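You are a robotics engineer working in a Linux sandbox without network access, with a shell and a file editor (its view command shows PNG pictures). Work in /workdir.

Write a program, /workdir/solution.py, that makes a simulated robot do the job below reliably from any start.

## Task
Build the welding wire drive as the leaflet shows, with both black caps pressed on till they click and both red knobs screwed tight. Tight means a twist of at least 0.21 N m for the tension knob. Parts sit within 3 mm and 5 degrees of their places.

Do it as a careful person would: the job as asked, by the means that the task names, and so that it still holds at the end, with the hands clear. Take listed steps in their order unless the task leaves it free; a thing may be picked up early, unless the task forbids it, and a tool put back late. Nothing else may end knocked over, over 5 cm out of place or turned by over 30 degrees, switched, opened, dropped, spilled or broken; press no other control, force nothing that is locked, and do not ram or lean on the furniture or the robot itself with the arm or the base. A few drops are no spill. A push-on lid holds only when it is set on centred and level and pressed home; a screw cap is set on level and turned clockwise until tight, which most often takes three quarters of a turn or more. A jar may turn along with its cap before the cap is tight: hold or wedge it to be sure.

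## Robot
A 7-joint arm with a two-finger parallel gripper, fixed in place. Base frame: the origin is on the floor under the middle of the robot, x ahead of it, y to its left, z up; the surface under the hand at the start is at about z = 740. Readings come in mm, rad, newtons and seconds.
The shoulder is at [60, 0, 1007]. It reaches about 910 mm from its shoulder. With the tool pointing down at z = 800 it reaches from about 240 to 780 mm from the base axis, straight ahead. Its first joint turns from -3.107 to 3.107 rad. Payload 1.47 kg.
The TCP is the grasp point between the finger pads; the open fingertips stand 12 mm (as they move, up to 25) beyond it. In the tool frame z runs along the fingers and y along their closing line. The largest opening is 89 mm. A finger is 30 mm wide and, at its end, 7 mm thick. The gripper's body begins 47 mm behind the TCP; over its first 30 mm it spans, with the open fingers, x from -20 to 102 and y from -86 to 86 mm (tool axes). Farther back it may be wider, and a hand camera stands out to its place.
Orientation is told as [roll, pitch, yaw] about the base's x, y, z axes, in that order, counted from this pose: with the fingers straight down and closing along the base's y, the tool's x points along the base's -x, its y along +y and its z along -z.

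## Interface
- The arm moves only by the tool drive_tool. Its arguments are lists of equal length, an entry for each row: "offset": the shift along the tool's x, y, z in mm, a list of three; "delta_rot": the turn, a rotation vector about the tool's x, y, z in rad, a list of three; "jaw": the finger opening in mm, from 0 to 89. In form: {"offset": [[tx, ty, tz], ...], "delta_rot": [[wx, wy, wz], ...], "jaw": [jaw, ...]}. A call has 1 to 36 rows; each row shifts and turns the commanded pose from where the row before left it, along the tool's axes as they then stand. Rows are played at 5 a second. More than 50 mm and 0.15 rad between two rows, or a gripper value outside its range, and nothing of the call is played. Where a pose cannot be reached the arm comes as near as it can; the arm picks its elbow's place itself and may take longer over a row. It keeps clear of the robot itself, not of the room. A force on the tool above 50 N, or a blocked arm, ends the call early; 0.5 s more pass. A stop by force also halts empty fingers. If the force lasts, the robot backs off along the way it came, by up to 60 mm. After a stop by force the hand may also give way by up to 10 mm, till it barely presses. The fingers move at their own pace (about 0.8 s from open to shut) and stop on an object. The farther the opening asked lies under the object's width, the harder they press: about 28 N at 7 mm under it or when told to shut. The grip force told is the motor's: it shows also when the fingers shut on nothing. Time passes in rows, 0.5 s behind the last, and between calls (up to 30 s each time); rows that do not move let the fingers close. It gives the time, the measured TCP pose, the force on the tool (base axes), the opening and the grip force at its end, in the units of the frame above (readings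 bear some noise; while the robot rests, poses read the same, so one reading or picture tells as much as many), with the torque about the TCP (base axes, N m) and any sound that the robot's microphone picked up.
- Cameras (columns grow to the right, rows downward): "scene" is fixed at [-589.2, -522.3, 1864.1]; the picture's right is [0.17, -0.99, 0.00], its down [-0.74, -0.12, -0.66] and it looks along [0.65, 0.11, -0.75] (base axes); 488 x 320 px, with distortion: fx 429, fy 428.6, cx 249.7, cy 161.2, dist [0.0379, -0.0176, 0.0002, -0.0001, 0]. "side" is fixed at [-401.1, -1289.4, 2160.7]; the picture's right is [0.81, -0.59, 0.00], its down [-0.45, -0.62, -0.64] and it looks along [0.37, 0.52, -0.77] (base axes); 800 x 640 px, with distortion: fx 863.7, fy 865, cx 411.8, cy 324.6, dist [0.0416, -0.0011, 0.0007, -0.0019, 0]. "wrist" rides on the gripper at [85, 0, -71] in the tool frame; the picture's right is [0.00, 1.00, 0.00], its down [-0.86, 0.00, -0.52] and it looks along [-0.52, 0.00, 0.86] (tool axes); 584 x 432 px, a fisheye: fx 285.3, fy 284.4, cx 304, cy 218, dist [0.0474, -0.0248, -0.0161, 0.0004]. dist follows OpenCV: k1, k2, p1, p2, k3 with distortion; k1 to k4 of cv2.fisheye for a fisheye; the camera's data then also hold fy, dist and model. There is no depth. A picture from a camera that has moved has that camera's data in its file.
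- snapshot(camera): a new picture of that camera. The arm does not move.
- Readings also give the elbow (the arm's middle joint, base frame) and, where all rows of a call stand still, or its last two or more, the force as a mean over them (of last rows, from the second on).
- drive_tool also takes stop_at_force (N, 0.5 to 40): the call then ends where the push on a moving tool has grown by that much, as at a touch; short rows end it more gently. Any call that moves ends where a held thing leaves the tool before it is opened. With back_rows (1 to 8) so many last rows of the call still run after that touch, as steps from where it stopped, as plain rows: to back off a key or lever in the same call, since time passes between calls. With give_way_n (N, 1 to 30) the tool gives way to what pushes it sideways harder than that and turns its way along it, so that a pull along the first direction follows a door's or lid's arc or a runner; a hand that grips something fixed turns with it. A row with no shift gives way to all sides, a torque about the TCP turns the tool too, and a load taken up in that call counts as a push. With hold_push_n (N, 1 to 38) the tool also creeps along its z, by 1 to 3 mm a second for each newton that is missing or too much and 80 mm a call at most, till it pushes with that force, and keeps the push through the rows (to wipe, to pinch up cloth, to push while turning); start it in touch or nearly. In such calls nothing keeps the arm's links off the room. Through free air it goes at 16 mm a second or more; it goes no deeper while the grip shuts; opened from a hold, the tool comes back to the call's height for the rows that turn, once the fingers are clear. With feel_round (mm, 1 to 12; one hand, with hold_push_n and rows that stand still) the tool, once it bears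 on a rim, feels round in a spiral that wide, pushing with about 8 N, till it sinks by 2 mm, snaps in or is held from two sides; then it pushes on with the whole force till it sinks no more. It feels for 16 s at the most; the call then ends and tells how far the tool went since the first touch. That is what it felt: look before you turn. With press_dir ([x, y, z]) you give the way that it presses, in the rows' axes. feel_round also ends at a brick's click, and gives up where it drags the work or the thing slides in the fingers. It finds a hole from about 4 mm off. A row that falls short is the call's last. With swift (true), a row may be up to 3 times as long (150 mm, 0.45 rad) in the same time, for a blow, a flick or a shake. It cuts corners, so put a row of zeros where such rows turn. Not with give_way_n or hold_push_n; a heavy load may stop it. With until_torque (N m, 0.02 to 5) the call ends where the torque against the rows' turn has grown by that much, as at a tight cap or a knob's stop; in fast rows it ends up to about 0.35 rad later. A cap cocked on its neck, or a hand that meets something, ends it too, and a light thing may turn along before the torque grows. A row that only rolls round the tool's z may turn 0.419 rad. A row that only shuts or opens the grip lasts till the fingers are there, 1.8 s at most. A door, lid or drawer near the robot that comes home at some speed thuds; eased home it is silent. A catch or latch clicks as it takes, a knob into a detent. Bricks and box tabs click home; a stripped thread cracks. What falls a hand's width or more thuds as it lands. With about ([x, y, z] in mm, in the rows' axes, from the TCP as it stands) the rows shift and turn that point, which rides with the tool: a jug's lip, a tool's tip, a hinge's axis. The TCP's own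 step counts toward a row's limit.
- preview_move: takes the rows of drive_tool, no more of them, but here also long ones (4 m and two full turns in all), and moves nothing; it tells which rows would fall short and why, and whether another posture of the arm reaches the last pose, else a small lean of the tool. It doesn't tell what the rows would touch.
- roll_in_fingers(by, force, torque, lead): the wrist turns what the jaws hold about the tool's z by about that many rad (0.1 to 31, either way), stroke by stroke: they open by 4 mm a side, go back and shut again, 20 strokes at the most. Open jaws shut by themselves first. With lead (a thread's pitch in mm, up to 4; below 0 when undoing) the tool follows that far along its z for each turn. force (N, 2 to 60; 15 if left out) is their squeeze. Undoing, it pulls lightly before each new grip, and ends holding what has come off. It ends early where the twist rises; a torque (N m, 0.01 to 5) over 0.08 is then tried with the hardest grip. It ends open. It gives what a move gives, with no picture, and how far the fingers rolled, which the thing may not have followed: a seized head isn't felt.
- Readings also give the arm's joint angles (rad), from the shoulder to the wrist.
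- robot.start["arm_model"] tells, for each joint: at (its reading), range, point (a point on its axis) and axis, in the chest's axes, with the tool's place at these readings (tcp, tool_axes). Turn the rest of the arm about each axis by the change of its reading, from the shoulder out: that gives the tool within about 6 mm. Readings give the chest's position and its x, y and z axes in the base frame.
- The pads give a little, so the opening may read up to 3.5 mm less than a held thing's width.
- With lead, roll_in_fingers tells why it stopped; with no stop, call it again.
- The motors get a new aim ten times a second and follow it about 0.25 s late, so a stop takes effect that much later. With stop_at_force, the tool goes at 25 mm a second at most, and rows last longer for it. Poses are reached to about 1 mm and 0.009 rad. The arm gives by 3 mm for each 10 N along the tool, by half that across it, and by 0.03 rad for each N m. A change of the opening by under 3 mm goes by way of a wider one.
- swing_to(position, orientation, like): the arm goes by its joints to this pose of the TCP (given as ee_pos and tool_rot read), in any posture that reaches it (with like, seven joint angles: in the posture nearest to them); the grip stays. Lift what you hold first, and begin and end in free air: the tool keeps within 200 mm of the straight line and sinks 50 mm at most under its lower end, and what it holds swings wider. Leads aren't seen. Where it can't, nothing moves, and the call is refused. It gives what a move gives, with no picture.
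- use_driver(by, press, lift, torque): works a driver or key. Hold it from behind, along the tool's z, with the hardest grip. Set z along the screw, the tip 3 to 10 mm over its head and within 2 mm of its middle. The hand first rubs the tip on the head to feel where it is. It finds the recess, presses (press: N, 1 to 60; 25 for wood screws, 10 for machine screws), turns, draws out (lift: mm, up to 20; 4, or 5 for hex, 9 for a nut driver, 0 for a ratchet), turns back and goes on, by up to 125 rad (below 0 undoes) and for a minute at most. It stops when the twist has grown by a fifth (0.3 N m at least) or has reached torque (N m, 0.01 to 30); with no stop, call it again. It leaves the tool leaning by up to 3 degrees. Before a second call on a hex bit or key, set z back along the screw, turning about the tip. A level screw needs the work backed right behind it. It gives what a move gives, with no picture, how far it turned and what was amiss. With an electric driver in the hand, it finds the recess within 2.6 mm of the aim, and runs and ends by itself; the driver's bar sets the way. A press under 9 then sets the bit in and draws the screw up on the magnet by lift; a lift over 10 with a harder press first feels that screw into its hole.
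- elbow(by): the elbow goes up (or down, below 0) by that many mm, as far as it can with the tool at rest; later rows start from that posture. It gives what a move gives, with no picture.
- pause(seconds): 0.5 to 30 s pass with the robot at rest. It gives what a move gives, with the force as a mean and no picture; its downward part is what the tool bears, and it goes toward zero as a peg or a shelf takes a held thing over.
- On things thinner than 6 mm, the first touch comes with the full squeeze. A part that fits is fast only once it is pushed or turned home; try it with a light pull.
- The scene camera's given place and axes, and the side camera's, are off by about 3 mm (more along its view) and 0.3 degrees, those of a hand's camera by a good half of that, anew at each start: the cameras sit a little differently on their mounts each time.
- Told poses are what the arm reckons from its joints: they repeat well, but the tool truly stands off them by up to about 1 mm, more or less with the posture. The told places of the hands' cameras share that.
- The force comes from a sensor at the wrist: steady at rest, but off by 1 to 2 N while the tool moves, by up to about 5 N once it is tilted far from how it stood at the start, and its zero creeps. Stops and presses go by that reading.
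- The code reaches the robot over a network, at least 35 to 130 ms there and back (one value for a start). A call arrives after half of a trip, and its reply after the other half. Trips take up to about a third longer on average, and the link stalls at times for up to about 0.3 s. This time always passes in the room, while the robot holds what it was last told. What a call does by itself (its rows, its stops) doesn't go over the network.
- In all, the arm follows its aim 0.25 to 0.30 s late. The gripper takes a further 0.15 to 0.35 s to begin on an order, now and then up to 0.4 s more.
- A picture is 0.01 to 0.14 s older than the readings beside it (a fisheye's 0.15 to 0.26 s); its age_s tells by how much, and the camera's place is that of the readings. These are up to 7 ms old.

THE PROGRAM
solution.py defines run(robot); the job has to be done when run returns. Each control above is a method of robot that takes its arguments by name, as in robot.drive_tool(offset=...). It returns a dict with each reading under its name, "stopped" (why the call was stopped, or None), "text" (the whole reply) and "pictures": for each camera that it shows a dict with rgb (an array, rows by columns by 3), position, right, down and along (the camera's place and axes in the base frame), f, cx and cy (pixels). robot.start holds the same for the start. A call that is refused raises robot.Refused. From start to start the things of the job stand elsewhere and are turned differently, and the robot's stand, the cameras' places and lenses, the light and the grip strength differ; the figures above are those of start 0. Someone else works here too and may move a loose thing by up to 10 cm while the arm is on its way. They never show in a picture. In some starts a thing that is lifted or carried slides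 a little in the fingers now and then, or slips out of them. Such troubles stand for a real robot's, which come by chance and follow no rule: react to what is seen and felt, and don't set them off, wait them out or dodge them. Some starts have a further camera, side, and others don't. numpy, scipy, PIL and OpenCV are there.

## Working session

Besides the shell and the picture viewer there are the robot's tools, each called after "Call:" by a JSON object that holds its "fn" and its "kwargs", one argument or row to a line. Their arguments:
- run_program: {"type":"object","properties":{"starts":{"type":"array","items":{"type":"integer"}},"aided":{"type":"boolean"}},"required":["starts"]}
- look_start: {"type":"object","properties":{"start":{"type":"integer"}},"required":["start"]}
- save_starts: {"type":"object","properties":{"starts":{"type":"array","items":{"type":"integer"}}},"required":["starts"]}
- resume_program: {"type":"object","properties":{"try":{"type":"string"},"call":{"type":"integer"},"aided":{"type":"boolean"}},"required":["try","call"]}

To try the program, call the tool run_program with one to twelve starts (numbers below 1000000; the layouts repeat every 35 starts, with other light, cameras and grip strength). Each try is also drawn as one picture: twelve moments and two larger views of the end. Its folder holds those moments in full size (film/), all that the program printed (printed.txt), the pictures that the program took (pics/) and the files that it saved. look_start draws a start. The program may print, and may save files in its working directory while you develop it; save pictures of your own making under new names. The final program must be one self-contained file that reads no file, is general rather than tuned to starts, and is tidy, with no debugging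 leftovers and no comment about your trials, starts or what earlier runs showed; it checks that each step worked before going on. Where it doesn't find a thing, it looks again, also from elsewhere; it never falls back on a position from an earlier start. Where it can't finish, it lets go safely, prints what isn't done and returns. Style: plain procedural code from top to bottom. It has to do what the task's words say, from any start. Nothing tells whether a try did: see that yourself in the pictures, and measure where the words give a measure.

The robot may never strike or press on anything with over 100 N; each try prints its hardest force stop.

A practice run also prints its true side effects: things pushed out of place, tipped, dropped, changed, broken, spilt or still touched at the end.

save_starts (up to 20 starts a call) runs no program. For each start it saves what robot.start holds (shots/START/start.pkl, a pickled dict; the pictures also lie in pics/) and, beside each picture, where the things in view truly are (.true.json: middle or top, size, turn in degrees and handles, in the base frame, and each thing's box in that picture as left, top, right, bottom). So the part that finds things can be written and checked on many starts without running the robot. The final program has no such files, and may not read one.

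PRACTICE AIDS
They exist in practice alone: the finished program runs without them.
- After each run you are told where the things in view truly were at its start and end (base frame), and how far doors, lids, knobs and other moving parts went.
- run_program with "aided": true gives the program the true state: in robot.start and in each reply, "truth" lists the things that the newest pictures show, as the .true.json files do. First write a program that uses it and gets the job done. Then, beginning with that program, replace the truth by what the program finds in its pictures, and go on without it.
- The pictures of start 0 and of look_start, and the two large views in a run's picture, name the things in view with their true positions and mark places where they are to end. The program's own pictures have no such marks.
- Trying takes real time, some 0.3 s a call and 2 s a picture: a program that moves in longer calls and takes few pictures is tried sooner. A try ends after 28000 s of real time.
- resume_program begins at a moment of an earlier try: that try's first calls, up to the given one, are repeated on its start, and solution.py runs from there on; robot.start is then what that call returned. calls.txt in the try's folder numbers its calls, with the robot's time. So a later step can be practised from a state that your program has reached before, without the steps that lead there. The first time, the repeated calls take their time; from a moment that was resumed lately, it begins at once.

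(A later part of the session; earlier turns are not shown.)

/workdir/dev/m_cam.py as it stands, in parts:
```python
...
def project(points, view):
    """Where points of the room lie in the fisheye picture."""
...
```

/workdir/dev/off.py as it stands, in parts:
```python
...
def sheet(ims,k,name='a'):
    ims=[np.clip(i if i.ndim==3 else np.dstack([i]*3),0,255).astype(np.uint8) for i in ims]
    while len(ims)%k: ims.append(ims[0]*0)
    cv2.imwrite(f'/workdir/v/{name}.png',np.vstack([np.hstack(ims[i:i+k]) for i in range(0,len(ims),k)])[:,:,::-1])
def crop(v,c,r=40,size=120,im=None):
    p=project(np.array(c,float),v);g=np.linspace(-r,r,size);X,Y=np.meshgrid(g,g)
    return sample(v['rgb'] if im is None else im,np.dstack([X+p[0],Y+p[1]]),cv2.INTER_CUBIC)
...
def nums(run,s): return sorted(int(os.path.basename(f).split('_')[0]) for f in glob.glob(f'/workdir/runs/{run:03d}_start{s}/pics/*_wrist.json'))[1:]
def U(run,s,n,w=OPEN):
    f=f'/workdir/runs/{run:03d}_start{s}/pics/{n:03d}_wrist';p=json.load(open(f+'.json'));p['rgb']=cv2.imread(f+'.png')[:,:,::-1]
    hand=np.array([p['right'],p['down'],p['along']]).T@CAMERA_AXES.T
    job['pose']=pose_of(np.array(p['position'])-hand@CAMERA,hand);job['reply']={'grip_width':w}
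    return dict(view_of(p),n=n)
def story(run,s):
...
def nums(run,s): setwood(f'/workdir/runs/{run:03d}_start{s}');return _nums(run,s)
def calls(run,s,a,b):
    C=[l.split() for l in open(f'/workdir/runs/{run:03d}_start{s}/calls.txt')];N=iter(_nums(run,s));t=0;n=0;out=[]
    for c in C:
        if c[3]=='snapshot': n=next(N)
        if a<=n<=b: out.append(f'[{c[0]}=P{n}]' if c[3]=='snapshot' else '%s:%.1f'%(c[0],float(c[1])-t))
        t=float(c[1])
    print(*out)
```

```bash
cd /workdir && cat dev/m_task.py
```

```text
# ---------------------------------------------------------------- getting to know the table

def lookout(angle, distance, lean):
    """A pose from which the camera overlooks the table."""
    return pose_of(polar(angle, distance, job["table"] + 305), hand_axes(angle, lean, angle))


def straighten_arm():
    """Go back to the usual posture if leaning has wound the arm up."""
    joints = job["reply"]["joint angles"]
    if max(abs(joints[2]), abs(joints[4])) > 1.0:
        fly(lifted(job["aim"], job["table"] + 150), lifted(job["aim"], job["table"] + 340, 560))
        swing(lifted(lookout(bearing(job["aim"]), 450, 0.0), job["table"] + 340))


def sweep(middle):
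    """Pictures of the near and the far side of the table, to both sides as far as it goes within reach.

    Each sweep looks from other places than the one before it.
    """
    views, variant = [], job["sweeps"] % 3
    job["sweeps"] += 1
    for side in (1, -1):
        for count in range(side < 0, 6):
            angle = middle + side * count * 0.45 + (0.0, 0.15, -0.15)[variant]
            ahead = np.array([polar(angle, distance, job["table"]) for distance in range(300, 850, 10)])
            wood = [sample(view["colours"], project(ahead, view), cv2.INTER_NEAREST) == WOOD for view in views]
            if count and (np.any(wood, axis=0).sum() < 8 or abs(angle) > 2.2):
                break
            for distance, lean in ((530 + 35 * variant, 0.54), (430 - 25 * variant, 0.15))[::1 if count % 2 else -1]:
                travel(lookout(angle, distance, lean))
                if not views:
                    swing(lookout(angle, distance, lean))
                views.append(look())
    return views


def look_around(point):
    """Four close pictures of a point, from different sides."""
    views, middle = [], bearing(point)
    job["jaw"] = OPEN
    for spin, lean in ((-1.9, 0.0), (0.0, 0.4), (0.0, -0.25), (1.9, 0.0)):
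        axes = hand_axes(middle + spin, lean, middle)
        pose = lifted(pose_of(point - axes @ (CAMERA + 215 * CAMERA_AXES[:, 2]), axes), job["table"] + 150)
        while clearance(hand_points(pose, OPEN), obstacles()) < 8 and radius(pose) > 400:
            pose = lifted(pose, pose[2] + 3, radius(pose) - 10)
        travel(pose)
        views.append(look())
    return views


def calibrate():
    """Four close views of the plate give the base's place and the true mount of the hand's camera."""
    views = look_around(job["base"][:3])
    spread = [5, 5, 5, 0.05, 2, 2, 3, 0.004, 0.004, 0.004, 0.003]
    values, share = fit_base(views, job["base"], spread, (9, 7, 4, 2, 2), not job["built"])
    log('calib', values[:4], values[4:7], values[7:] * 1000, share)#DEV
    if share > 0.55:
        job.update(base=values[:4], mount=values[4:], table=values[2] - PLATE_HEIGHT, calibrated=True)
    return share > 0.55


def note_bystanders(views):
    """Find what the hand has to keep clear of: the blue holder, the leaflet and the welding machine."""
    job["bystanders"] = []
    score, holder = find_holder(views)
    log('holder', score, holder)#DEV
    if score > 0.6:
        edges = rectangle_edges(0, 0, 139.5, 59.6, 0, 4)
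        near = views_on(holder[:3], views)
        holder = fit_edges(lambda place, _: [(view, on_base(edges[:, :3], place), edges[:, 3:] @ turn_z(place[3]).T)
                                             for view in near or views], holder, [5, 5, 0.01, 0.1], (5, 3, 2))[0]
        job["bystanders"].append((holder[:3], turn_z(holder[3]), (140, 60, -16, 1)))
    score, leaflet = find_leaflet(views)
    log('leaflet', score, leaflet)#DEV
    if score > 0.7:
        axes = turn_z(leaflet[3]) @ turn([-0.45, 0, 0])
        job["bystanders"].append((leaflet[:3] + axes @ [0, 80, 0], axes, (436, 176, -60, 300)))
    score, corner = find_welder(views)
    log('welder', score, corner)#DEV
    if score > 0.73:
        job["bystanders"].append((on_base([200, -120, 0], corner), turn_z(corner[3]), (406, 246, 0, 350)))


def note_parts(views):
    """Keep the surest finds, as many of each kind as are still to be fitted.

    The pinion is favoured, since its outline would also pass for a feed roll's.
    """
    wanted = [step[0] for step in STEPS if step not in job["built"]]
    found = [part for kind in set(wanted) for part in find_parts(kind, views, job["table"])]
    job["parts"] = []
    for part in sorted(found, key=lambda part: merit(part) + 0.2 * (part["kind"] == "drive pinion"), reverse=True):
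        if part["kind"] in wanted and is_apart(part, job["parts"] + job["look_alikes"]):
            wanted.remove(part["kind"])
            job["parts"].append(part)
            log(' found', show(part))#DEV
    log('missing', wanted)#DEV


def survey():
    """Look over the whole table for the base, the loose parts and what else stands there."""
    job["jaw"] = OPEN
    views = sweep(bearing(job["base"] if job["calibrated"] else job["aim"]))
    base = find_base(views)[1]
    base, share = fit_base(views_on(base[:3], views) or views, base, [5, 5, 2, 0.05], (6, 4, 2), not job["built"])
    log('base', base, share)#DEV
    if share < 0.35:
        return False
    moved = not job["calibrated"] or np.linalg.norm(on_base([100, 0, 0], base) - on_base([100, 0, 0])) > 5
    note_bystanders(views)
    if moved:
        job["base"] = base
        if not calibrate():
            return False
    views = [without_base(mounted(view, job["mount"])) for view in views]
    note_parts(views)
    job["bare"] = share_of(WOOD, chart(views, job["table"])) > 0.5
    return True


# ---------------------------------------------------------------- handling parts

def is_holding(grasp):
    reply = job["reply"]
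    return grasp["width"] - 8 < reply["grip_width"] < grasp["opening"] - 2 and reply["gripper_force"] > 6


def let_go(opening):
    set_jaw(opening)
    fly(backed(job["aim"], HOVER), rest=1)


def look_again(part):
    """The part as a picture from just above it shows it, or None if it is no longer there."""
    view = look()
    if "stray" in part:
        seen = dict(fit_part(part, [view], [1, 1, 0.1, 0.005, 0.005, 0.01], (4, 2)), stray=True)
        return seen if seen["share"] > 0.25 else None
    seen = identify(part["kind"], middle_of(part), [without_base(view)], job["table"])
    return seen if seen and is_sure(seen) else None


def hover_over(part, aside):
    """Bring the open fingers over the part, looking till they stand right; gives the grasp or None."""
    grasp = best_grasp(part, aside)
    for _ in range(4):
        log('grasp', grasp["pose"], grasp["cost"], grasp.get("opening"), grasp.get("direct"))#DEV
        if grasp["cost"] > 200:
            return None
        job["jaw"], hover = grasp["opening"], backed(grasp["pose"], HOVER)
        near = np.linalg.norm((hover - job["aim"]) * [1, 1, 1, 150, 150, 150]) < 25
        if grasp["direct"] or near:
            arrived = fly(hover, rest=1) if near else travel(hover)
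        else:
            arrived = travel(lifted(hover, job["table"] + 150)) and move(hover, rest=1, stop_at_force=10)
        part = arrived and look_again(part)
        log(' hover', show(part) if part else None)#DEV
        if not part:
            return None
        grasp = best_grasp(part, aside, grasp["pose"])
        if np.linalg.norm((backed(grasp["pose"], HOVER) - hover) * [1, 1, 1, 60, 150, 150]) < 7:
            return grasp if grasp["cost"] < 200 else None
    return None


def pick_up(grasp):
    """Go down from the hover, grip and lift; tells whether the part came along."""
    job.update(grasp=grasp, jaw=grasp["opening"], held_at=grasp["pose"][:3])
    fly(backed(grasp["pose"], HOVER - 6))
    move(grasp["pose"], rest=1, stop_at_force=6)
    if np.linalg.norm(job["pose"][:3] - grasp["pose"][:3]) > 3:
        log('BLOCKED')#DEV
        job["failed"].append(grasp["pose"])
        fly(backed(grasp["pose"], HOVER))
        return False
    grasp["held"]["at"] += (grasp["pose"][:3] - job["pose"][:3]) @ axes_of(job["pose"]) * [1, 0, 1]
    set_jaw(grasp["width"] - 12)
    up = raised(backed(job["aim"], HOVER / 2), HOVER / 2)
    if is_holding(grasp) and move(up, stop_at_force=15) and is_holding(grasp):
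        return True
    log('EMPTY')#DEV
    let_go(grasp["opening"])
    return False


def carry(grasp, goal):
    """Tells whether the part is still held at the goal."""
    arrived = fly(*hugging(route_to(goal), grasp["held"]), rest=1)
    job["held_at"] = job["pose"][:3]
    if not is_holding(grasp): log('DROPPED')#DEV
    return arrived and is_holding(grasp)


def set_down(grasp):
    """Put the held part on a free spot of the table and note it there; tells whether that worked."""
    spot = best_set_down(grasp)
    log('set down', spot["pose"], spot["cost"])#DEV
    if not carry(grasp, raised(spot["pose"], 40)) and is_holding(grasp):
        carry(grasp, raised(spot["pose"], 40))
    if is_holding(grasp):
        move(raised(spot["pose"], -12), step=5, stop_at_force=4)
    held = is_holding(grasp)
    let_go(grasp["opening"] + 4)
    if held:
        job["parts"].insert(0, settled(spot["part"]))
    straighten_arm()
    return held


def check_hold(grasp, view):
    """Whether the picture shows the part in the fingers as it was taken.

    One picture can't tell a shift along its line of sight. A part that has been taken anew twice is fitted by feel.
    """
    axes, expected = axes_of(view["pose"]), in_room(grasp["held"], view["pose"])
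    steady = fit_part(expected, [view], [0.3, 0.2, 0.3, 0.002, 0.01, 0.004], (3, 2), axes)
    guesses = [nudged(expected, np.array([x, 0, 0, 0, tilt, 0]), axes)
               for x in (-8, -4, 0, 4, 8) for tilt in (-0.2, 0, 0.2)]
    best = max((fit_part(guess, [view], [3, 0.2, 3, 0.002, 0.1, 0.004], (5, 3, 2), axes) for guess in guesses),
               key=lambda part: part["share"] + part["score"])
    sight = middle_of(expected) - view["at"]
    across = np.linalg.norm(np.cross(middle_of(best) - middle_of(expected), sight)) / np.linalg.norm(sight)
    plain = best["share"] > steady["share"] + 0.2 and best["score"] > steady["score"] + 0.04
    slid = steady["share"] < 0.3 or (plain and (across > 2.3 or best["axes"][2, 2] < 0.99))
    log(' held', np.array([9.0 * slid, 0, 0]), across * slid, show(best), 'steady %.2f %.2f' % (steady["score"], steady["share"]), (middle_of(best) - middle_of(expected)).round(1))#DEV
    job["slides"] += int(slid)
    return max(best["share"], steady["share"]) > 0.25 and (not slid or job["slides"] > 2)


def track_base(view):
    """The base stands loose, so its place is renewed from each close picture; tells whether it shows there."""
    base, share = fit_base([view], job["base"], [2, 2, 0.5, 0.01], (6, 3, 2), False)
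    log(' base', base - job["base"], share)#DEV
    if share > 0.45:
        job["base"] = base
    return share > 0.45


def lower_onto(grasp, goal, margin):
    """Lower the held part, feeling for the way in where it sits up; tells whether it has come to the goal."""
    for attempt in range(7):
        if attempt % 2:
            play([job["aim"]] * 2, hold_push_n=10, feel_round=3)
            lose_aim()
            log(' FELT', job["pose"][:3] - goal[:3])#DEV
        else:
            move(raised(job["aim"], goal[2] - 4 - job["aim"][2]), stop_at_force=5)
            log(' over seat', job["pose"][:3] - goal[:3])#DEV
        if job["pose"][2] - goal[2] < margin or not job["reply"]["stopped"] or not is_holding(grasp):
            break
    miss = job["pose"] - goal
    return miss[2] < margin and np.hypot(*miss[:2]) < 6 and is_holding(grasp)


def over_cap(step, heading):
    """The pose in which the shut fingertips touch the top of the seated cap."""
    return pose_of(on_base(step[1]) + UP * (height_of(step[0]) + tip_length(0)), hand_axes(heading))


def press_cap(top):
    """Press the cap with shut fingers till it is heard to click; fingers that grip it could pull it off again."""
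    for force in (14, 24, 24, 32):
        if job["clicked"]:
            break
        fly(raised(top, 16))
        set_jaw(0)
        move(raised(top, -20), stop_at_force=force)
        fly(raised(top, 16), rest=1)
    job["jaw"] = 40.0
    fly(raised(top, HOVER - 10), rest=3)
    return job["clicked"]


def screw_knob():
    """Turn the knob down its stud; tells whether the twist rose to the set torque."""
    for _ in range(5):
        reply = note(job["robot"].roll_in_fingers(by=31, force=15, torque=KNOB_TORQUE, lead=THREAD_PITCH))
        lose_aim()
        if "rose to the torque" in reply["text"] or "on nothing" in reply["text"]:
            break
    return "rose to the torque" in reply["text"]


def is_at_seat(part, step, slack=1.0):
    """Whether the part is within 3 mm and 5 degrees of its place, or so many times that."""
    near = np.linalg.norm(part["at"] - seated(step)["at"]) < 3.0 * slack
    return near and part["axes"][2, 2] > np.cos(np.radians(5 * slack))


def finish(step, heading):
    """With the hand just over the part: press it home if it is a cap, and see that it sits in its place."""
    if step[0] == "roll cap":
        job["fast"] = press_cap(over_cap(step, heading))
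    view = look()
    if not track_base(view):
        return False
    part = fit_part(seated(step), [view], [0.3, 0.3, 3, 0.02, 0.02, 0.01], (5, 3, 2))
    log(' placed', part["at"] - seated(step)["at"], np.degrees(np.arccos(part["axes"][2, 2])), show(part))#DEV
    return part["share"] > 0.35 and is_at_seat(part, step) and job["fast"]


def fit_on(step, grasp, heading):
    """Carry the part to its place, lower it on and fasten it; tells whether it sits there."""
    kind, seat = step
    axes = hand_axes(heading)
    above = pose_of(on_base([seat[0], seat[1], 66.0]) - axes @ grasp["held"]["at"], axes)
    view = carry(grasp, above) and look()
    if view and track_base(view) and check_hold(grasp, view):
        goal = pose_of(on_base(seat) + UP * THREAD_LENGTH * (kind == "tension knob") - axes @ grasp["held"]["at"], axes)
        above, job["clicked"] = np.r_[goal[:2], above[2] - 4, goal[3:]], False
        if fly(above) and lower_onto(grasp, goal, {"roll cap": 5.0, "tension knob": 1.0}.get(kind, 2.5)):
            job["fast"] = kind != "tension knob" or screw_knob()
            let_go(max(grasp["width"] + 8, job["reply"]["grip_width"]))
            return finish(step, heading)
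        log('JAMMED')#DEV
        if not move(raised(job["aim"], above[2] - job["aim"][2]), stop_at_force=20):
            let_go(grasp["width"] + 8)
    if is_holding(grasp):
        set_down(grasp)
    return False


def look_closely(step, point):
    """Search for the step's part around a point, from four sides."""
    point = np.r_[point[:2], job["base"][2] + 15 * (job["sweeps"] % 3)]
    stray = find_stray(seated(step), point, look_around(point), obstacles())
    log('STRAY', stray and show(stray))#DEV
    return stray and dict(stray, stray=True)


def next_part(step):
    """Take the step's part off the list of loose ones, looking for it anew where things have changed."""
    kind = step[0]
    wanted = sum(other[0] == kind and other not in job["built"] for other in STEPS)
    for attempt in range(4):
        if job["stale"] or not any(part["kind"] == kind for part in job["parts"]):
            job["stale"] = not survey()
        if job["stale"]:
            continue
        places = [i for i, part in enumerate(job["parts"]) if part["kind"] == kind]
        part = None
        if len(places) < wanted and (kind in job["lost_at"] or not places):
            points = [job["lost_at"].get(kind, job["base"]), on_base([-80, 20, 0]), on_base([90, 20, 0])]
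            part = look_closely(step, points[attempt % 3])
        if places and not part:
            part = found = job["parts"].pop(places[0])
            if not is_apart(found, job["doubted"]):
                part = look_closely(step, middle_of(found))
            if not part:
                job["look_alikes"].append(found)
                job["stale"] = True
        if part:
            return part
    return None


def build_step(step):
    """Bring one part to its place, trying again after mishaps; tells whether it sits there."""
    kind = step[0]
    job.update(fast=kind not in ("roll cap", "tension knob"), clicked=False, slides=0,
               failed=[], doubted=[], look_alikes=[])
    for attempt in range(14):
        log('=====', step, attempt)#DEV
        job["kind"] = kind#DEV
        part = next_part(step)
        if part is None or (is_at_seat(part, step) and job["fast"]):
            return part is not None
        heading = seat_heading(step)
        if kind == "roll cap" and attempt % 3 and is_at_seat(part, step, 2.5):
            job["stale"] = True
            if travel(raised(over_cap(step, heading), HOVER)) and finish(step, heading):
                return True
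            continue
        grasp = hover_over(part, -finger_shift(kind) @ turn_z(heading)[:, 0])
        if not grasp:
            job.update(stale=True, doubted=job["doubted"] + [part])
        elif not pick_up(grasp) or not (fit_on(step, grasp, heading) if grasp["direct"] else set_down(grasp)):
            job["stale"], job["lost_at"][kind] = True, job["held_at"]
        elif grasp["direct"]:
            return True
    return False


def withdraw():
    """Put down what is still held and bring the hand clear."""
    if job["grasp"] and is_holding(job["grasp"]):
        set_down(job["grasp"])
    travel(lookout(bearing(job["aim"]), 450, 0.5))


def run(robot):
    wood = wood_tone(robot.start["pictures"]["wrist"])
    job.update(robot=robot, shoulder=np.array(robot.start["chest position"]) + [60.0, 0.0, 0.0], table=TABLE, jaw=OPEN,
               mount=np.zeros(7), first_wood=wood, wood=wood, base=None, calibrated=False, stale=True, sweeps=0,
               grasp=None, lost_at={}, parts=[], built=[], bystanders=[])
    note(robot.start)
    DEV['n'] = 0#DEV
    lose_aim()
    try:
        fly(lifted(job["aim"], TABLE + 340))
        swing(lifted(lookout(bearing(job["aim"]), 430, 0.15), TABLE + 340))
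        for step in STEPS:
            if not build_step(step):
                break
            job["built"].append(step)
    except robot.Refused as refusal:
        print("The robot refused a move:", refusal)
    withdraw()
    look()#DEV
    left = [kind for kind, _ in STEPS[len(job["built"]):]]
    print("Not fitted: " + ", ".join(left) if left else "The wire drive is built: caps clicked, knobs tight.")
```

```bash
cd /workdir && cat dev/off.py
```

```text
import pickle,glob,os,sys,time,json
for m in 'head motion cam see plan'.split():
    f=f'/workdir/dev/m_{m}.py'
    if os.path.exists(f): exec(compile(open(f).read(),f,'exec'))
np.set_printoptions(precision=2,suppress=True,linewidth=200)
VERB=[0]
def log(*a):
    if VERB[0]: print(*[round(float(x),2) if isinstance(x,(float,np.floating)) else x for x in a])
def trace(r): pass
def keep(p): pass
job.update(look_alikes=[],doubted=[],failed=[],grasp=None,shoulder=np.array([60,0,1007.]),jaw=OPEN,mount=np.zeros(7),table=740.,gain=np.ones(3))
def load(run,s): return pickle.load(open(f'/workdir/runs/{run:03d}_start{s}/log.pkl','rb'))
def V(l,mount=None):
    job['pose']=l['pose'];job['reply']={'grip_width':l['w']};job['mount']=l['mount'] if mount is None else mount
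    return view_of(dict(l['pic'],rgb=cv2.imdecode(l['png'],1)))
def shot(s):
    st=pickle.load(open(f'/workdir/shots/{s}/start.pkl','rb'));note(st);job['mount']=np.zeros(7)
    T=json.load(open(glob.glob(f'/workdir/shots/{s}/pics/*wrist.true.json')[0]))
    return view_of(st['pictures']['wrist']),T
SHOTS=list(range(35))+[46,48,59,39,74,109,3504,3511,70024,700000,700001,700002,700003]
S10=[9,11,13,16,18,21,24,33]
def sheet(ims,k,name='a'):
    ims=[np.clip(i if i.ndim==3 else np.dstack([i]*3),0,255).astype(np.uint8) for i in ims]
    while len(ims)%k: ims.append(ims[0]*0)
    cv2.imwrite(f'/workdir/v/{name}.png',np.vstack([np.hstack(ims[i:i+k]) for i in range(0,len(ims),k)])[:,:,::-1])
def crop(v,c,r=40,size=120,im=None):
    p=project(np.array(c,float),v);g=np.linspace(-r,r,size);X,Y=np.meshgrid(g,g)
    return sample(v['rgb'] if im is None else im,np.dstack([X+p[0],Y+p[1]]),cv2.INTER_CUBIC)
job['wood']=[.19,-.29,4.9]
PAL=np.zeros((128,3));PAL[1]=(120,90,60);PAL[2]=255;PAL[4]=70;PAL[8]=(255,220,0);PAL[16]=(255,0,0);PAL[32]=(0,200,200);PAL[64]=(0,0,255);PAL[127]=(255,0,255);PAL[10]=(255,255,150)
def wire(im,v,at,axes,shape,col=(255,0,255),k=1):
    l,w,a,b=shape[:4];P=[np.round(16*(k*project(outline(l,w,z)@axes.T+at,v)+(k-1)/2)).astype(np.int32) for z in (a,b)]
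    cv2.polylines(im,P,True,col,1,cv2.LINE_AA,4)
    if w:
        for p,q in zip(*P): cv2.line(im,tuple(p.tolist()),tuple(q.tolist()),col,1,cv2.LINE_AA,4)
def overlay(v,p,r=60,size=180):
    c=middle_of(p);im=np.clip(crop(v,c,r,size),0,255);im=(255*(im/255)**.7).astype(np.uint8).copy();e=visible_edges(p,v["at"])
    q=(project(e[:,:3]@p['axes'].T+p['at'],v)-project(c,v)+r)*(size-1)/(2*r)
    for x,y in np.round(q).astype(int):
        if 0<=x<size and 0<=y<size: im[y,x]=(0,255,0)
    return im

def nums(run,s): return sorted(int(os.path.basename(f).split('_')[0]) for f in glob.glob(f'/workdir/runs/{run:03d}_start{s}/pics/*_wrist.json'))[1:]
def U(run,s,n,w=OPEN):
    f=f'/workdir/runs/{run:03d}_start{s}/pics/{n:03d}_wrist';p=json.load(open(f+'.json'));p['rgb']=cv2.imread(f+'.png')[:,:,::-1]
    hand=np.array([p['right'],p['down'],p['along']]).T@CAMERA_AXES.T
    job['pose']=pose_of(np.array(p['position'])-hand@CAMERA,hand);job['reply']={'grip_width':w}
    return dict(view_of(p),n=n)
def story(run,s):
    out=[];last=None
    for n in nums(run,s):
        p=json.load(open(f'/workdir/runs/{run:03d}_start{s}/pics/{n:03d}_wrist.json'));hand=np.array([p['right'],p['down'],p['along']]).T@CAMERA_AXES.T;t=np.array(p['position'])-hand@CAMERA
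        k='S' if t[2]>1000 else 'A' if t[2]>885 else 'h'
        if k=='h': out.append('%d(%d,%d,%d)'%(n,*t))
        elif k!=last: out.append(f'{n}{k}')
        last=k
    print(s,*out)

def setwood(d): job['first_wood']=job['wood']=wood_tone({'rgb':cv2.imread(d+'/pics/000_wrist.png')[:,:,::-1]})
_load=load
def load(run,s): setwood(f'/workdir/runs/{run:03d}_start{s}');return _load(run,s)
_shot=shot
def shot(s): setwood(f'/workdir/shots/{s}');return _shot(s)
_nums=nums
def nums(run,s): setwood(f'/workdir/runs/{run:03d}_start{s}');return _nums(run,s)
def calls(run,s,a,b):
    C=[l.split() for l in open(f'/workdir/runs/{run:03d}_start{s}/calls.txt')];N=iter(_nums(run,s));t=0;n=0;out=[]
    for c in C:
        if c[3]=='snapshot': n=next(N)
        if a<=n<=b: out.append(f'[{c[0]}=P{n}]' if c[3]=='snapshot' else '%s:%.1f'%(c[0],float(c[1])-t))
        t=float(c[1])
    print(*out)
```

```bash
cd /workdir && python3 -c "
exec(open('dev/off.py').read())
for s in (117,118,121,123): story(26,s)
"
```

```text
117 6S 30A 40(155,358,827) 51S 75(333,488,826) 82A 90(396,246,847) 95(147,373,807) 105S 133(128,379,808) 144(2,510,827) 151A 156(331,177,853) 159(49,639,817) 166(428,222,878) 172(428,222,854) 174(91,410,818) 176(130,448,818) 178(150,467,819) 185(381,205,878) 203S 227(97,534,818) 233(381,205,877) 238(381,205,854) 240(469,40,818) 247(444,268,878) 252(443,269,855) 255(145,704,808) 265S 288(144,701,809) 298(101,637,808) 305(381,206,867) 311(382,204,854) 313(210,453,806) 320(443,269,867) 327(442,268,854) 329(591,84,808) 335(380,205,868) 345(381,205,873) 347(373,61,808) 354(444,269,868) 364(444,269,873) 366(498,129,819) 375S 401A 409(641,8,820) 417(351,233,882) 423(351,233,868) 426S 449A 458S 480A 491S 515A 525S 547A
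118 6S 35A 49(296,357,828) 60S 93A 104(531,-49,849) 115(513,-258,827) 117(513,-259,826) 124A 130(535,-62,853) 133(400,257,810) 145(311,421,826) 154A 163(531,-162,850) 166(419,134,817) 173(573,-64,879) 178(573,-64,854) 180(312,10,819) 187(551,-109,879) 192(550,-108,855) 194(565,319,818) 201(554,-18,878) 206(553,-18,855) 208(322,221,807) 215(551,-109,868) 220(550,-108,854) 222(378,352,807) 230(554,-19,867) 236(555,-16,854) 239(478,-338,809) 245(551,-108,868) 251(550,-109,873) 253(575,-353,810) 260(554,-19,870) 270(553,-19,873) 272(335,-278,820) 279(510,-107,881) 285(509,-107,868) 287(416,-360,821) 297S 323A 333S 357(371,-331,809) 360S 387A 397S 422A 431S 453A 463S 489A
121 6S 25A 35(322,289,826) 42A 54(570,197,852) 58(478,505,825) 66A 72(483,251,853) 74(385,182,818) 81(547,166,879) 87(548,166,855) 89(187,444,818) 100S 126(471,629,819) 137(459,549,818) 145(520,208,878) 150(520,208,854) 153(186,444,819) 162S 181(200,440,817) 184S 202(119,439,818) 211S 233(119,439,818) 239(598,161,879) 244(598,161,855) 246(282,396,808) 254(521,209,868) 260(522,207,853) 262(380,332,807) 269(597,161,869) 275(599,161,854) 278(731,-107,809) 285(521,209,868) 291(521,208,873) 294(849,-46,804) 305(735,67,809) 311(598,161,869) 321(598,161,873) 324(517,29,821) 330(543,244,882) 337S 354(717,-41,820) 361(544,243,882) 368(537,250,863) 370(549,407,822) 377(620,195,882) 382(619,197,868) 384(671,8,816) 390(516,261,876) 400A 403(842,182,811) 414(588,17,816) 420(647,179,877) 430A
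123 6S 31A 44(195,768,810) 60(-53,667,827) 68A 74(324,405,853) 76(142,497,827) 83A 89(266,486,854) 92(232,671,818) 99(294,383,879) 104(293,383,855) 107(90,452,818) 114(286,431,878) 119(285,432,854) 122(42,640,818) 129(337,359,879) 134(337,359,855) 137(-4,480,807) 143(285,432,868) 149(285,432,854) 153(58,721,809) 164(-58,670,808) 171(337,359,868) 178(338,362,852) 180(462,146,809) 187(285,432,869) 197(285,433,873) 199(351,193,810) 206(337,358,870) 212(338,359,873) 215(190,341,820) 224S 246(189,339,820) 252(319,455,882) 257(319,455,868) 259(503,216,821) 266(371,382,882) 272(371,382,868) 275(250,262,816) 281(301,483,876) 293A 296(526,48,816) 305S 327(567,-13,808) 341(602,60,811) 343(590,53,817) 347(585,81,808) 350(600,62,811) 353S 379A 389(599,61,810) 402(649,108,816) 408(389,357,876) 420A
```

```bash
cd /workdir && cat dev/m_head.py dev/m_motion.py
```

```text
"""Build the welding wire drive: guides, pinion, gears, feed rolls, caps, pressure arms, knobs.

The hand's camera looks the table over, and models of the parts are laid on its pictures. Each part is
looked at again from just above, taken, lowered onto its place by feel and checked there in a picture.
Caps are pressed till they are heard to click, and knobs are turned to a set torque. A part that lies
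badly is first set down upright; one that has slipped or been moved is searched for anew.

Lengths are in mm and angles in rad.
"""
import itertools

import cv2
import numpy as np
from scipy.ndimage import gaussian_filter1d
from scipy.spatial.transform import Rotation

UP = np.array([0.0, 0.0, 1.0])
DOWN = np.diag([1.0, -1.0, -1.0])
TOOL_ZERO = np.diag([-1.0, 1.0, -1.0])
CAMERA = np.array([85.0, 0.0, -71.0])
CAMERA_AXES = np.array([[0.0, 1.0, 0.0], [-0.85599, 0.0, -0.517], [-0.517, 0.0, 0.85599]]).T
OPEN = 89.0
TABLE = 740.0
PLATE_HEIGHT = 36.0
# How far the hand stands off a part to look at it, and the angles at which the fingers may lean to take it.
HOVER = 42.0
LEANS = (-0.49, -0.25, 0.0, 0.2, 0.35, 0.5, 0.65, 0.8, 0.92, 1.08)
# The map of the table: the size of a cell, and the number of cells each way.
CELL = 3.0
CELLS = 680
# Colour classes, as bits.
WOOD, PALE, DARK, BRASS, RED, TEAL, BLUE, ANY = 1, 2, 4, 8, 16, 32, 64, 127
GREY = PALE | DARK

# Each part is a stack of prisms over its bottom centre: (length, width, bottom, top, end colours,
# side colours, holes). Width 0 means round; a hole is (x, diameter, z). The plugs of the welding
# leads are no parts, but they look like some.
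SHAPES = {
    "wire guide": [(19.0, 7.0, 0.0, 10.5, BRASS, ANY - WOOD, []),
                   (29.0, 13.7, 10.5, 34.0, BRASS | PALE, BRASS | PALE, [])],
    "drive pinion": [(44.3, 0, 0.0, 9.8, GREY, DARK, [(0, 10.4, 0.0)]),
                     (21.5, 0, 9.8, 24.0, GREY, DARK, [(0, 10.4, 24.0)])],
    "roll gear": [(56.8, 0, 0.0, 9.8, GREY, GREY | WOOD, [(0, 10.7, 0.0)]),
                  (21.2, 0, 9.8, 25.0, GREY, GREY | WOOD, [(0, 10.7, 25.0)])],
    "feed roll": [(39.7, 0, 0.0, 14.2, GREY, ANY, [(0, 22.2, 0.0), (0, 22.2, 14.2)])],
    "roll cap": [(25.9, 0, 0.0, 16.0, GREY, DARK, [(0, 10.6, 0.0)])],
    "pressure arm": [(39.5, 0, 0.0, 13.0, GREY, ANY, []),
                     (85.5, 19.7, 16.5, 24.6, TEAL, TEAL | DARK,
                      [(x, 8.8, z) for x in (-31.9, 0, 31.9) for z in (16.5, 24.6)])],
    "tension knob": [(16.2, 0, 0.0, 8.0, ANY - WOOD, ANY, [(0, 8.5, 0.0)]),
                     (29.3, 0, 8.0, 24.0, RED | PALE, RED, [(0, 8.5, 24.0)])],
    "plug": [(18.0, 0, 0.0, 36.0, ANY - WOOD, ANY - WOOD, [])],
}
COLOURS = {"wire guide": BRASS, "drive pinion": DARK, "roll gear": PALE, "feed roll": GREY, "roll cap": DARK,
           "pressure arm": TEAL, "tension knob": RED, "plug": BRASS | RED | DARK}
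# The tilts, in degrees about its own x and y, at which a part can come to rest.
RESTS = {"wire guide": [(0, 0), (90, 0), (0, 90), (180, 0)], "drive pinion": [(0, 0), (90, 0), (129, 0), (180, 0)],
         "roll gear": [(0, 0), (90, 0), (138, 0), (180, 0)], "feed roll": [(0, 0), (90, 0)],
         "roll cap": [(0, 0), (90, 0)], "pressure arm": [(0, 0), (130, 0), (180, 0), (0, 36)],
         "tension knob": [(0, 0), (51, 0), (90, 0), (180, 0)], "plug": [(90, 0)]}
# Height of the fingertips over the bottom of a part that stands upright.
GRIP_HEIGHTS = {"wire guide": 21.0, "drive pinion": 12.5, "roll gear": 12.5, "feed roll": 3.0, "roll cap": 3.0,
                "pressure arm": 15.3, "tension knob": 10.0}
# The base's frame has its origin in the middle of the plate's top. Prisms: (x, y, length, width, bottom, top).
BASE_PRISMS = [(0, 0, 250, 150, -36, 0), (17.5, 101, 156, 52, -36, 18), (116, 0, 70, 22, 0, 28), (0, -42, 10, 0, 0, 26)]
BASE_PRISMS += [(side * x, y, size, 0, 0, top) for side in (-1, 1)
                for x, y, size, top in ((45, -20.5, 10, 36), (13, 20.5, 13, 41), (77, 20.5, 13, 28), (77, 20.5, 8, 50))]
# The leaflet's steps in their order: the part, and the place of its bottom centre.
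STEPS = [("wire guide", (0.0, 0.0, -9.5)), ("wire guide", (-99.9, 0.0, -9.5)), ("drive pinion", (0.0, -42.1, 0.0))]
STEPS += [(kind, (side * x, y, z)) for kind, x, y, z in (
    ("roll gear", 45.0, -20.45, 0.0), ("feed roll", 45.0, -20.45, 10.0), ("roll cap", 45.0, -20.45, 25.0),
    ("pressure arm", 45.0, 20.5, 11.3), ("tension knob", 77.0, 20.5, 35.8)) for side in (-1, 1)]
THREAD_LENGTH = 8.0
THREAD_PITCH = 1.25
KNOB_TORQUE = 0.3

# What is known so far: the robot's last reply and commanded pose, the base, the loose parts, the steps done.
job = {}

# ---------------------------------------------------------------- poses and motion
# A pose is (x, y, z, heading, lean_x, lean_y): the TCP, the direction of the hand's camera
# side, and the rotation vector by which the fingers lean away from straight down.

def turn(vector):
    return Rotation.from_rotvec(vector).as_matrix()


def turn_z(angle):
    return turn([0.0, 0.0, angle])


def wrap(angle, period=2 * np.pi):
    return (angle + period / 2) % period - period / 2


def bearing(point):
    return np.arctan2(point[1] - job["shoulder"][1], point[0] - job["shoulder"][0])


def radius(point):
    return np.hypot(point[0] - job["shoulder"][0], point[1] - job["shoulder"][1])


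def polar(angle, distance, z):
    return np.r_[job["shoulder"][:2] + distance * np.array([np.cos(angle), np.sin(angle)]), z]


def axes_of(pose):
    return turn([pose[4], pose[5], 0.0]) @ turn_z(pose[3]) @ DOWN


def hand_axes(heading, lean=0.0, toward=0.0):
    """Tool axes with the camera toward heading and the fingertips leaning toward a direction."""
    return turn(lean * np.array([np.sin(toward), -np.cos(toward), 0.0])) @ turn_z(heading) @ DOWN


def pose_of(point, axes):
    """The heading is kept within half a turn of the bearing, as the last joint is."""
    side = np.cross([0.0, 0.0, -1.0], axes[:, 2])
    size = np.linalg.norm(side)
    lean = side * np.arctan2(size, -axes[2, 2]) / max(size, 1e-9)
    x_axis = turn(-lean) @ axes[:, 0]
    heading = bearing(point) + wrap(np.arctan2(x_axis[1], x_axis[0]) - bearing(point))
    return np.r_[point, heading, lean[:2]]


def shifted(pose, shift):
    return pose + np.r_[shift, 0.0, 0.0, 0.0]


def raised(pose, height):
    return shifted(pose, height * UP)


def tip_length(opening):
    """How far the fingertips stand beyond the TCP; the fingers swing on 55 mm links."""
    return np.sqrt(55.0 ** 2 - (opening / 2 - 9.0) ** 2) - 29.9


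def wrist_of(pose):
    outward = turn([pose[4], pose[5], 0.0]) @ turn_z(bearing(pose))[:, 0]
    return pose[:3] - 246.8 * axes_of(pose)[:, 2] - 76.0 * outward


def reach_left(pose):
    """Millimetres by which the arm could stretch, or fold, farther at this pose."""
    wrist = wrist_of(pose)
    return min(648.8 - np.linalg.norm(wrist - job["shoulder"]), radius(wrist) - 110.0 - 130.0 * np.hypot(*pose[4:]))


def backed(pose, distance):
    return shifted(pose, -distance * axes_of(pose)[:, 2])


def note(reply):
    """Keep the readings of a reply. A cap snaps as it takes, and pops if it comes loose again."""
    axes = Rotation.from_euler("xyz", reply["tool_rot"]).as_matrix() @ TOOL_ZERO
    job["pose"] = pose_of(np.array(reply["ee_pos"], float), axes)
    job["force"] = np.array(reply.get("mean force", reply["contact_force"]), float)
    job["reply"] = reply
    sounds = reply["text"].partition("heard:")[2].split("\n")[0]
    if "snap" in sounds or "pop" in sounds:
        job["clicked"] = sounds.rfind("snap") > sounds.rfind("pop")
    trace(reply)#DEV
    return reply


def path_between(start, goal, step=40.0, angle=0.13):
    change = goal - start
    count = int(np.ceil(max(np.linalg.norm(change[:3]) / step, np.linalg.norm(change[3:]) / angle, 1)))
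    return [start + change * (i + 1) / count for i in range(count)]


def play(poses, jaws=None, **options):
    """Drive through the poses, a row for each; tells whether all rows were played."""
    jaws = [job["jaw"]] * len(poses) if jaws is None else jaws
    for first in range(0, len(poses), 36):
        way = np.array([job["aim"]] + list(poses[first:first + 36]))
        axes = [axes_of(pose) for pose in way]
        reply = note(job["robot"].drive_tool(
            offset=[(a.T @ step[:3]).tolist() for a, step in zip(axes, np.diff(way, axis=0))],
            delta_rot=[Rotation.from_matrix(a.T @ b).as_rotvec().tolist() for a, b in zip(axes, axes[1:])],
            jaw=[float(jaw) for jaw in jaws[first:first + 36]], **options))
        job["aim"] = way[-1]
        if "row's line" in (reply["stopped"] or "") and "hold_push_n" not in options:
            line = np.vstack([np.linspace(a, b, 400) for a, b in zip(way, way[1:])])
            job["aim"] = line[np.linalg.norm((line - job["pose"]) * [1, 1, 1, 50, 50, 50], axis=1).argmin()]
        elif reply["stopped"]:
            lose_aim()
        elif "hold_push_n" in options:
            job["aim"][2], job["fixes"] = job["pose"][2], 0
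        if reply["stopped"]:
            return False
    return True


def lose_aim():
    """Rows count from the commanded pose, which a call has just changed by itself."""
    job["aim"], job["fixes"] = job["pose"].copy(), 0


def move(goal, step=40.0, angle=0.13, rest=0, **options):
    return play(path_between(job["aim"], goal, step, angle) + [goal] * rest, **options)


def fly(*goals, rest=0):
    """Move through free air; the readings there also tell where the commanded pose truly is."""
    poses = [pose for a, b in zip((job["aim"],) + goals, goals) for pose in path_between(a, b)
             if np.abs(b - a).max() > 1e-3]
    arrived = play((poses or [goals[-1]]) + [goals[-1]] * rest)
    if arrived and np.linalg.norm(job["pose"][:3] - job["aim"][:3]) > 1.3:
        arrived = play([job["aim"]] * 2)
    if arrived:
        astray = np.linalg.norm(job["pose"][:3] - job["aim"][:3]) > 2
        job["fixes"] = min(job["fixes"] + 1, 2 if astray else 60)
        log('err', (job['pose']-job['aim'])*[1,1,1,1000,1000,1000], job['fixes'])#DEV
        job["aim"] = job["aim"] + (job["pose"] - job["aim"]) / job["fixes"]
    return arrived


def set_jaw(opening):
    job["jaw"] = float(np.clip(opening, 0.0, OPEN))
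    play([job["aim"]])
    return job["reply"]["grip_width"]


def swing(goal):
    """Go by the joints into the posture with the elbow up, or by rows where that is refused."""
    like = [bearing(goal), 0.0, 0.0, 2.0, 0.0, 1.0, bearing(goal) - goal[3]]
    angles = Rotation.from_matrix(axes_of(goal) @ TOOL_ZERO).as_euler("xyz")
    try:
        reply = note(job["robot"].swing_to(position=goal[:3].tolist(), orientation=angles.tolist(),
                                           like=[float(q) for q in like]))
    except job["robot"].Refused:
        fly(goal, rest=1)
        return
    job["aim"], job["fixes"] = goal.copy(), 20
    if reply["stopped"]:
        lose_aim()
```

```bash
cd /workdir && ls runs/026_start117 | head; cat runs/026_start117/printed.txt | tail -5; python3 -c "
exec(open('dev/off.py').read())
calls(26,117,364,376); calls(26,118,285,298)
for s,c,a,b in ((117,[538,170,752],426,458),(118,[368,-222,752],297,333)):
    N=[n for n in nums(26,s) if a<=n<b];print(N)
    ims=[]
    for n in N:
        v=U(26,s,n);p=project(np.array(c,float),v)
        if 20<p[0]<560 and 20<p[1]<410: ims.append(crop(v,c,70,200))
    sheet(ims[:10],5,'s%d'%s)
"
```

```text
calls.txt
film
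film.png
pics
printed.txt
solution.py
Not fitted: pressure arm, tension knob, tension knob
[328=P364] 329:3.5 [330=P366] 331:1.3 332:2.2 333:1.3 334:2.3 335:1.4 336:1.1 337:2.8 338:0.8 [339=P375] 340:2.0
[253=P285] 254:3.3 [255=P287] 256:1.3 257:2.2 258:1.4 259:2.2 260:2.3 261:4.0 262:1.0 263:1.0 [264=P297] 265:2.0
[426, 428, 430, 432, 434, 436, 438, 440, 443, 446, 449, 451, 453, 455]
[297, 299, 301, 303, 305, 307, 309, 312, 314, 316, 318, 320, 323, 325, 327, 329]
```

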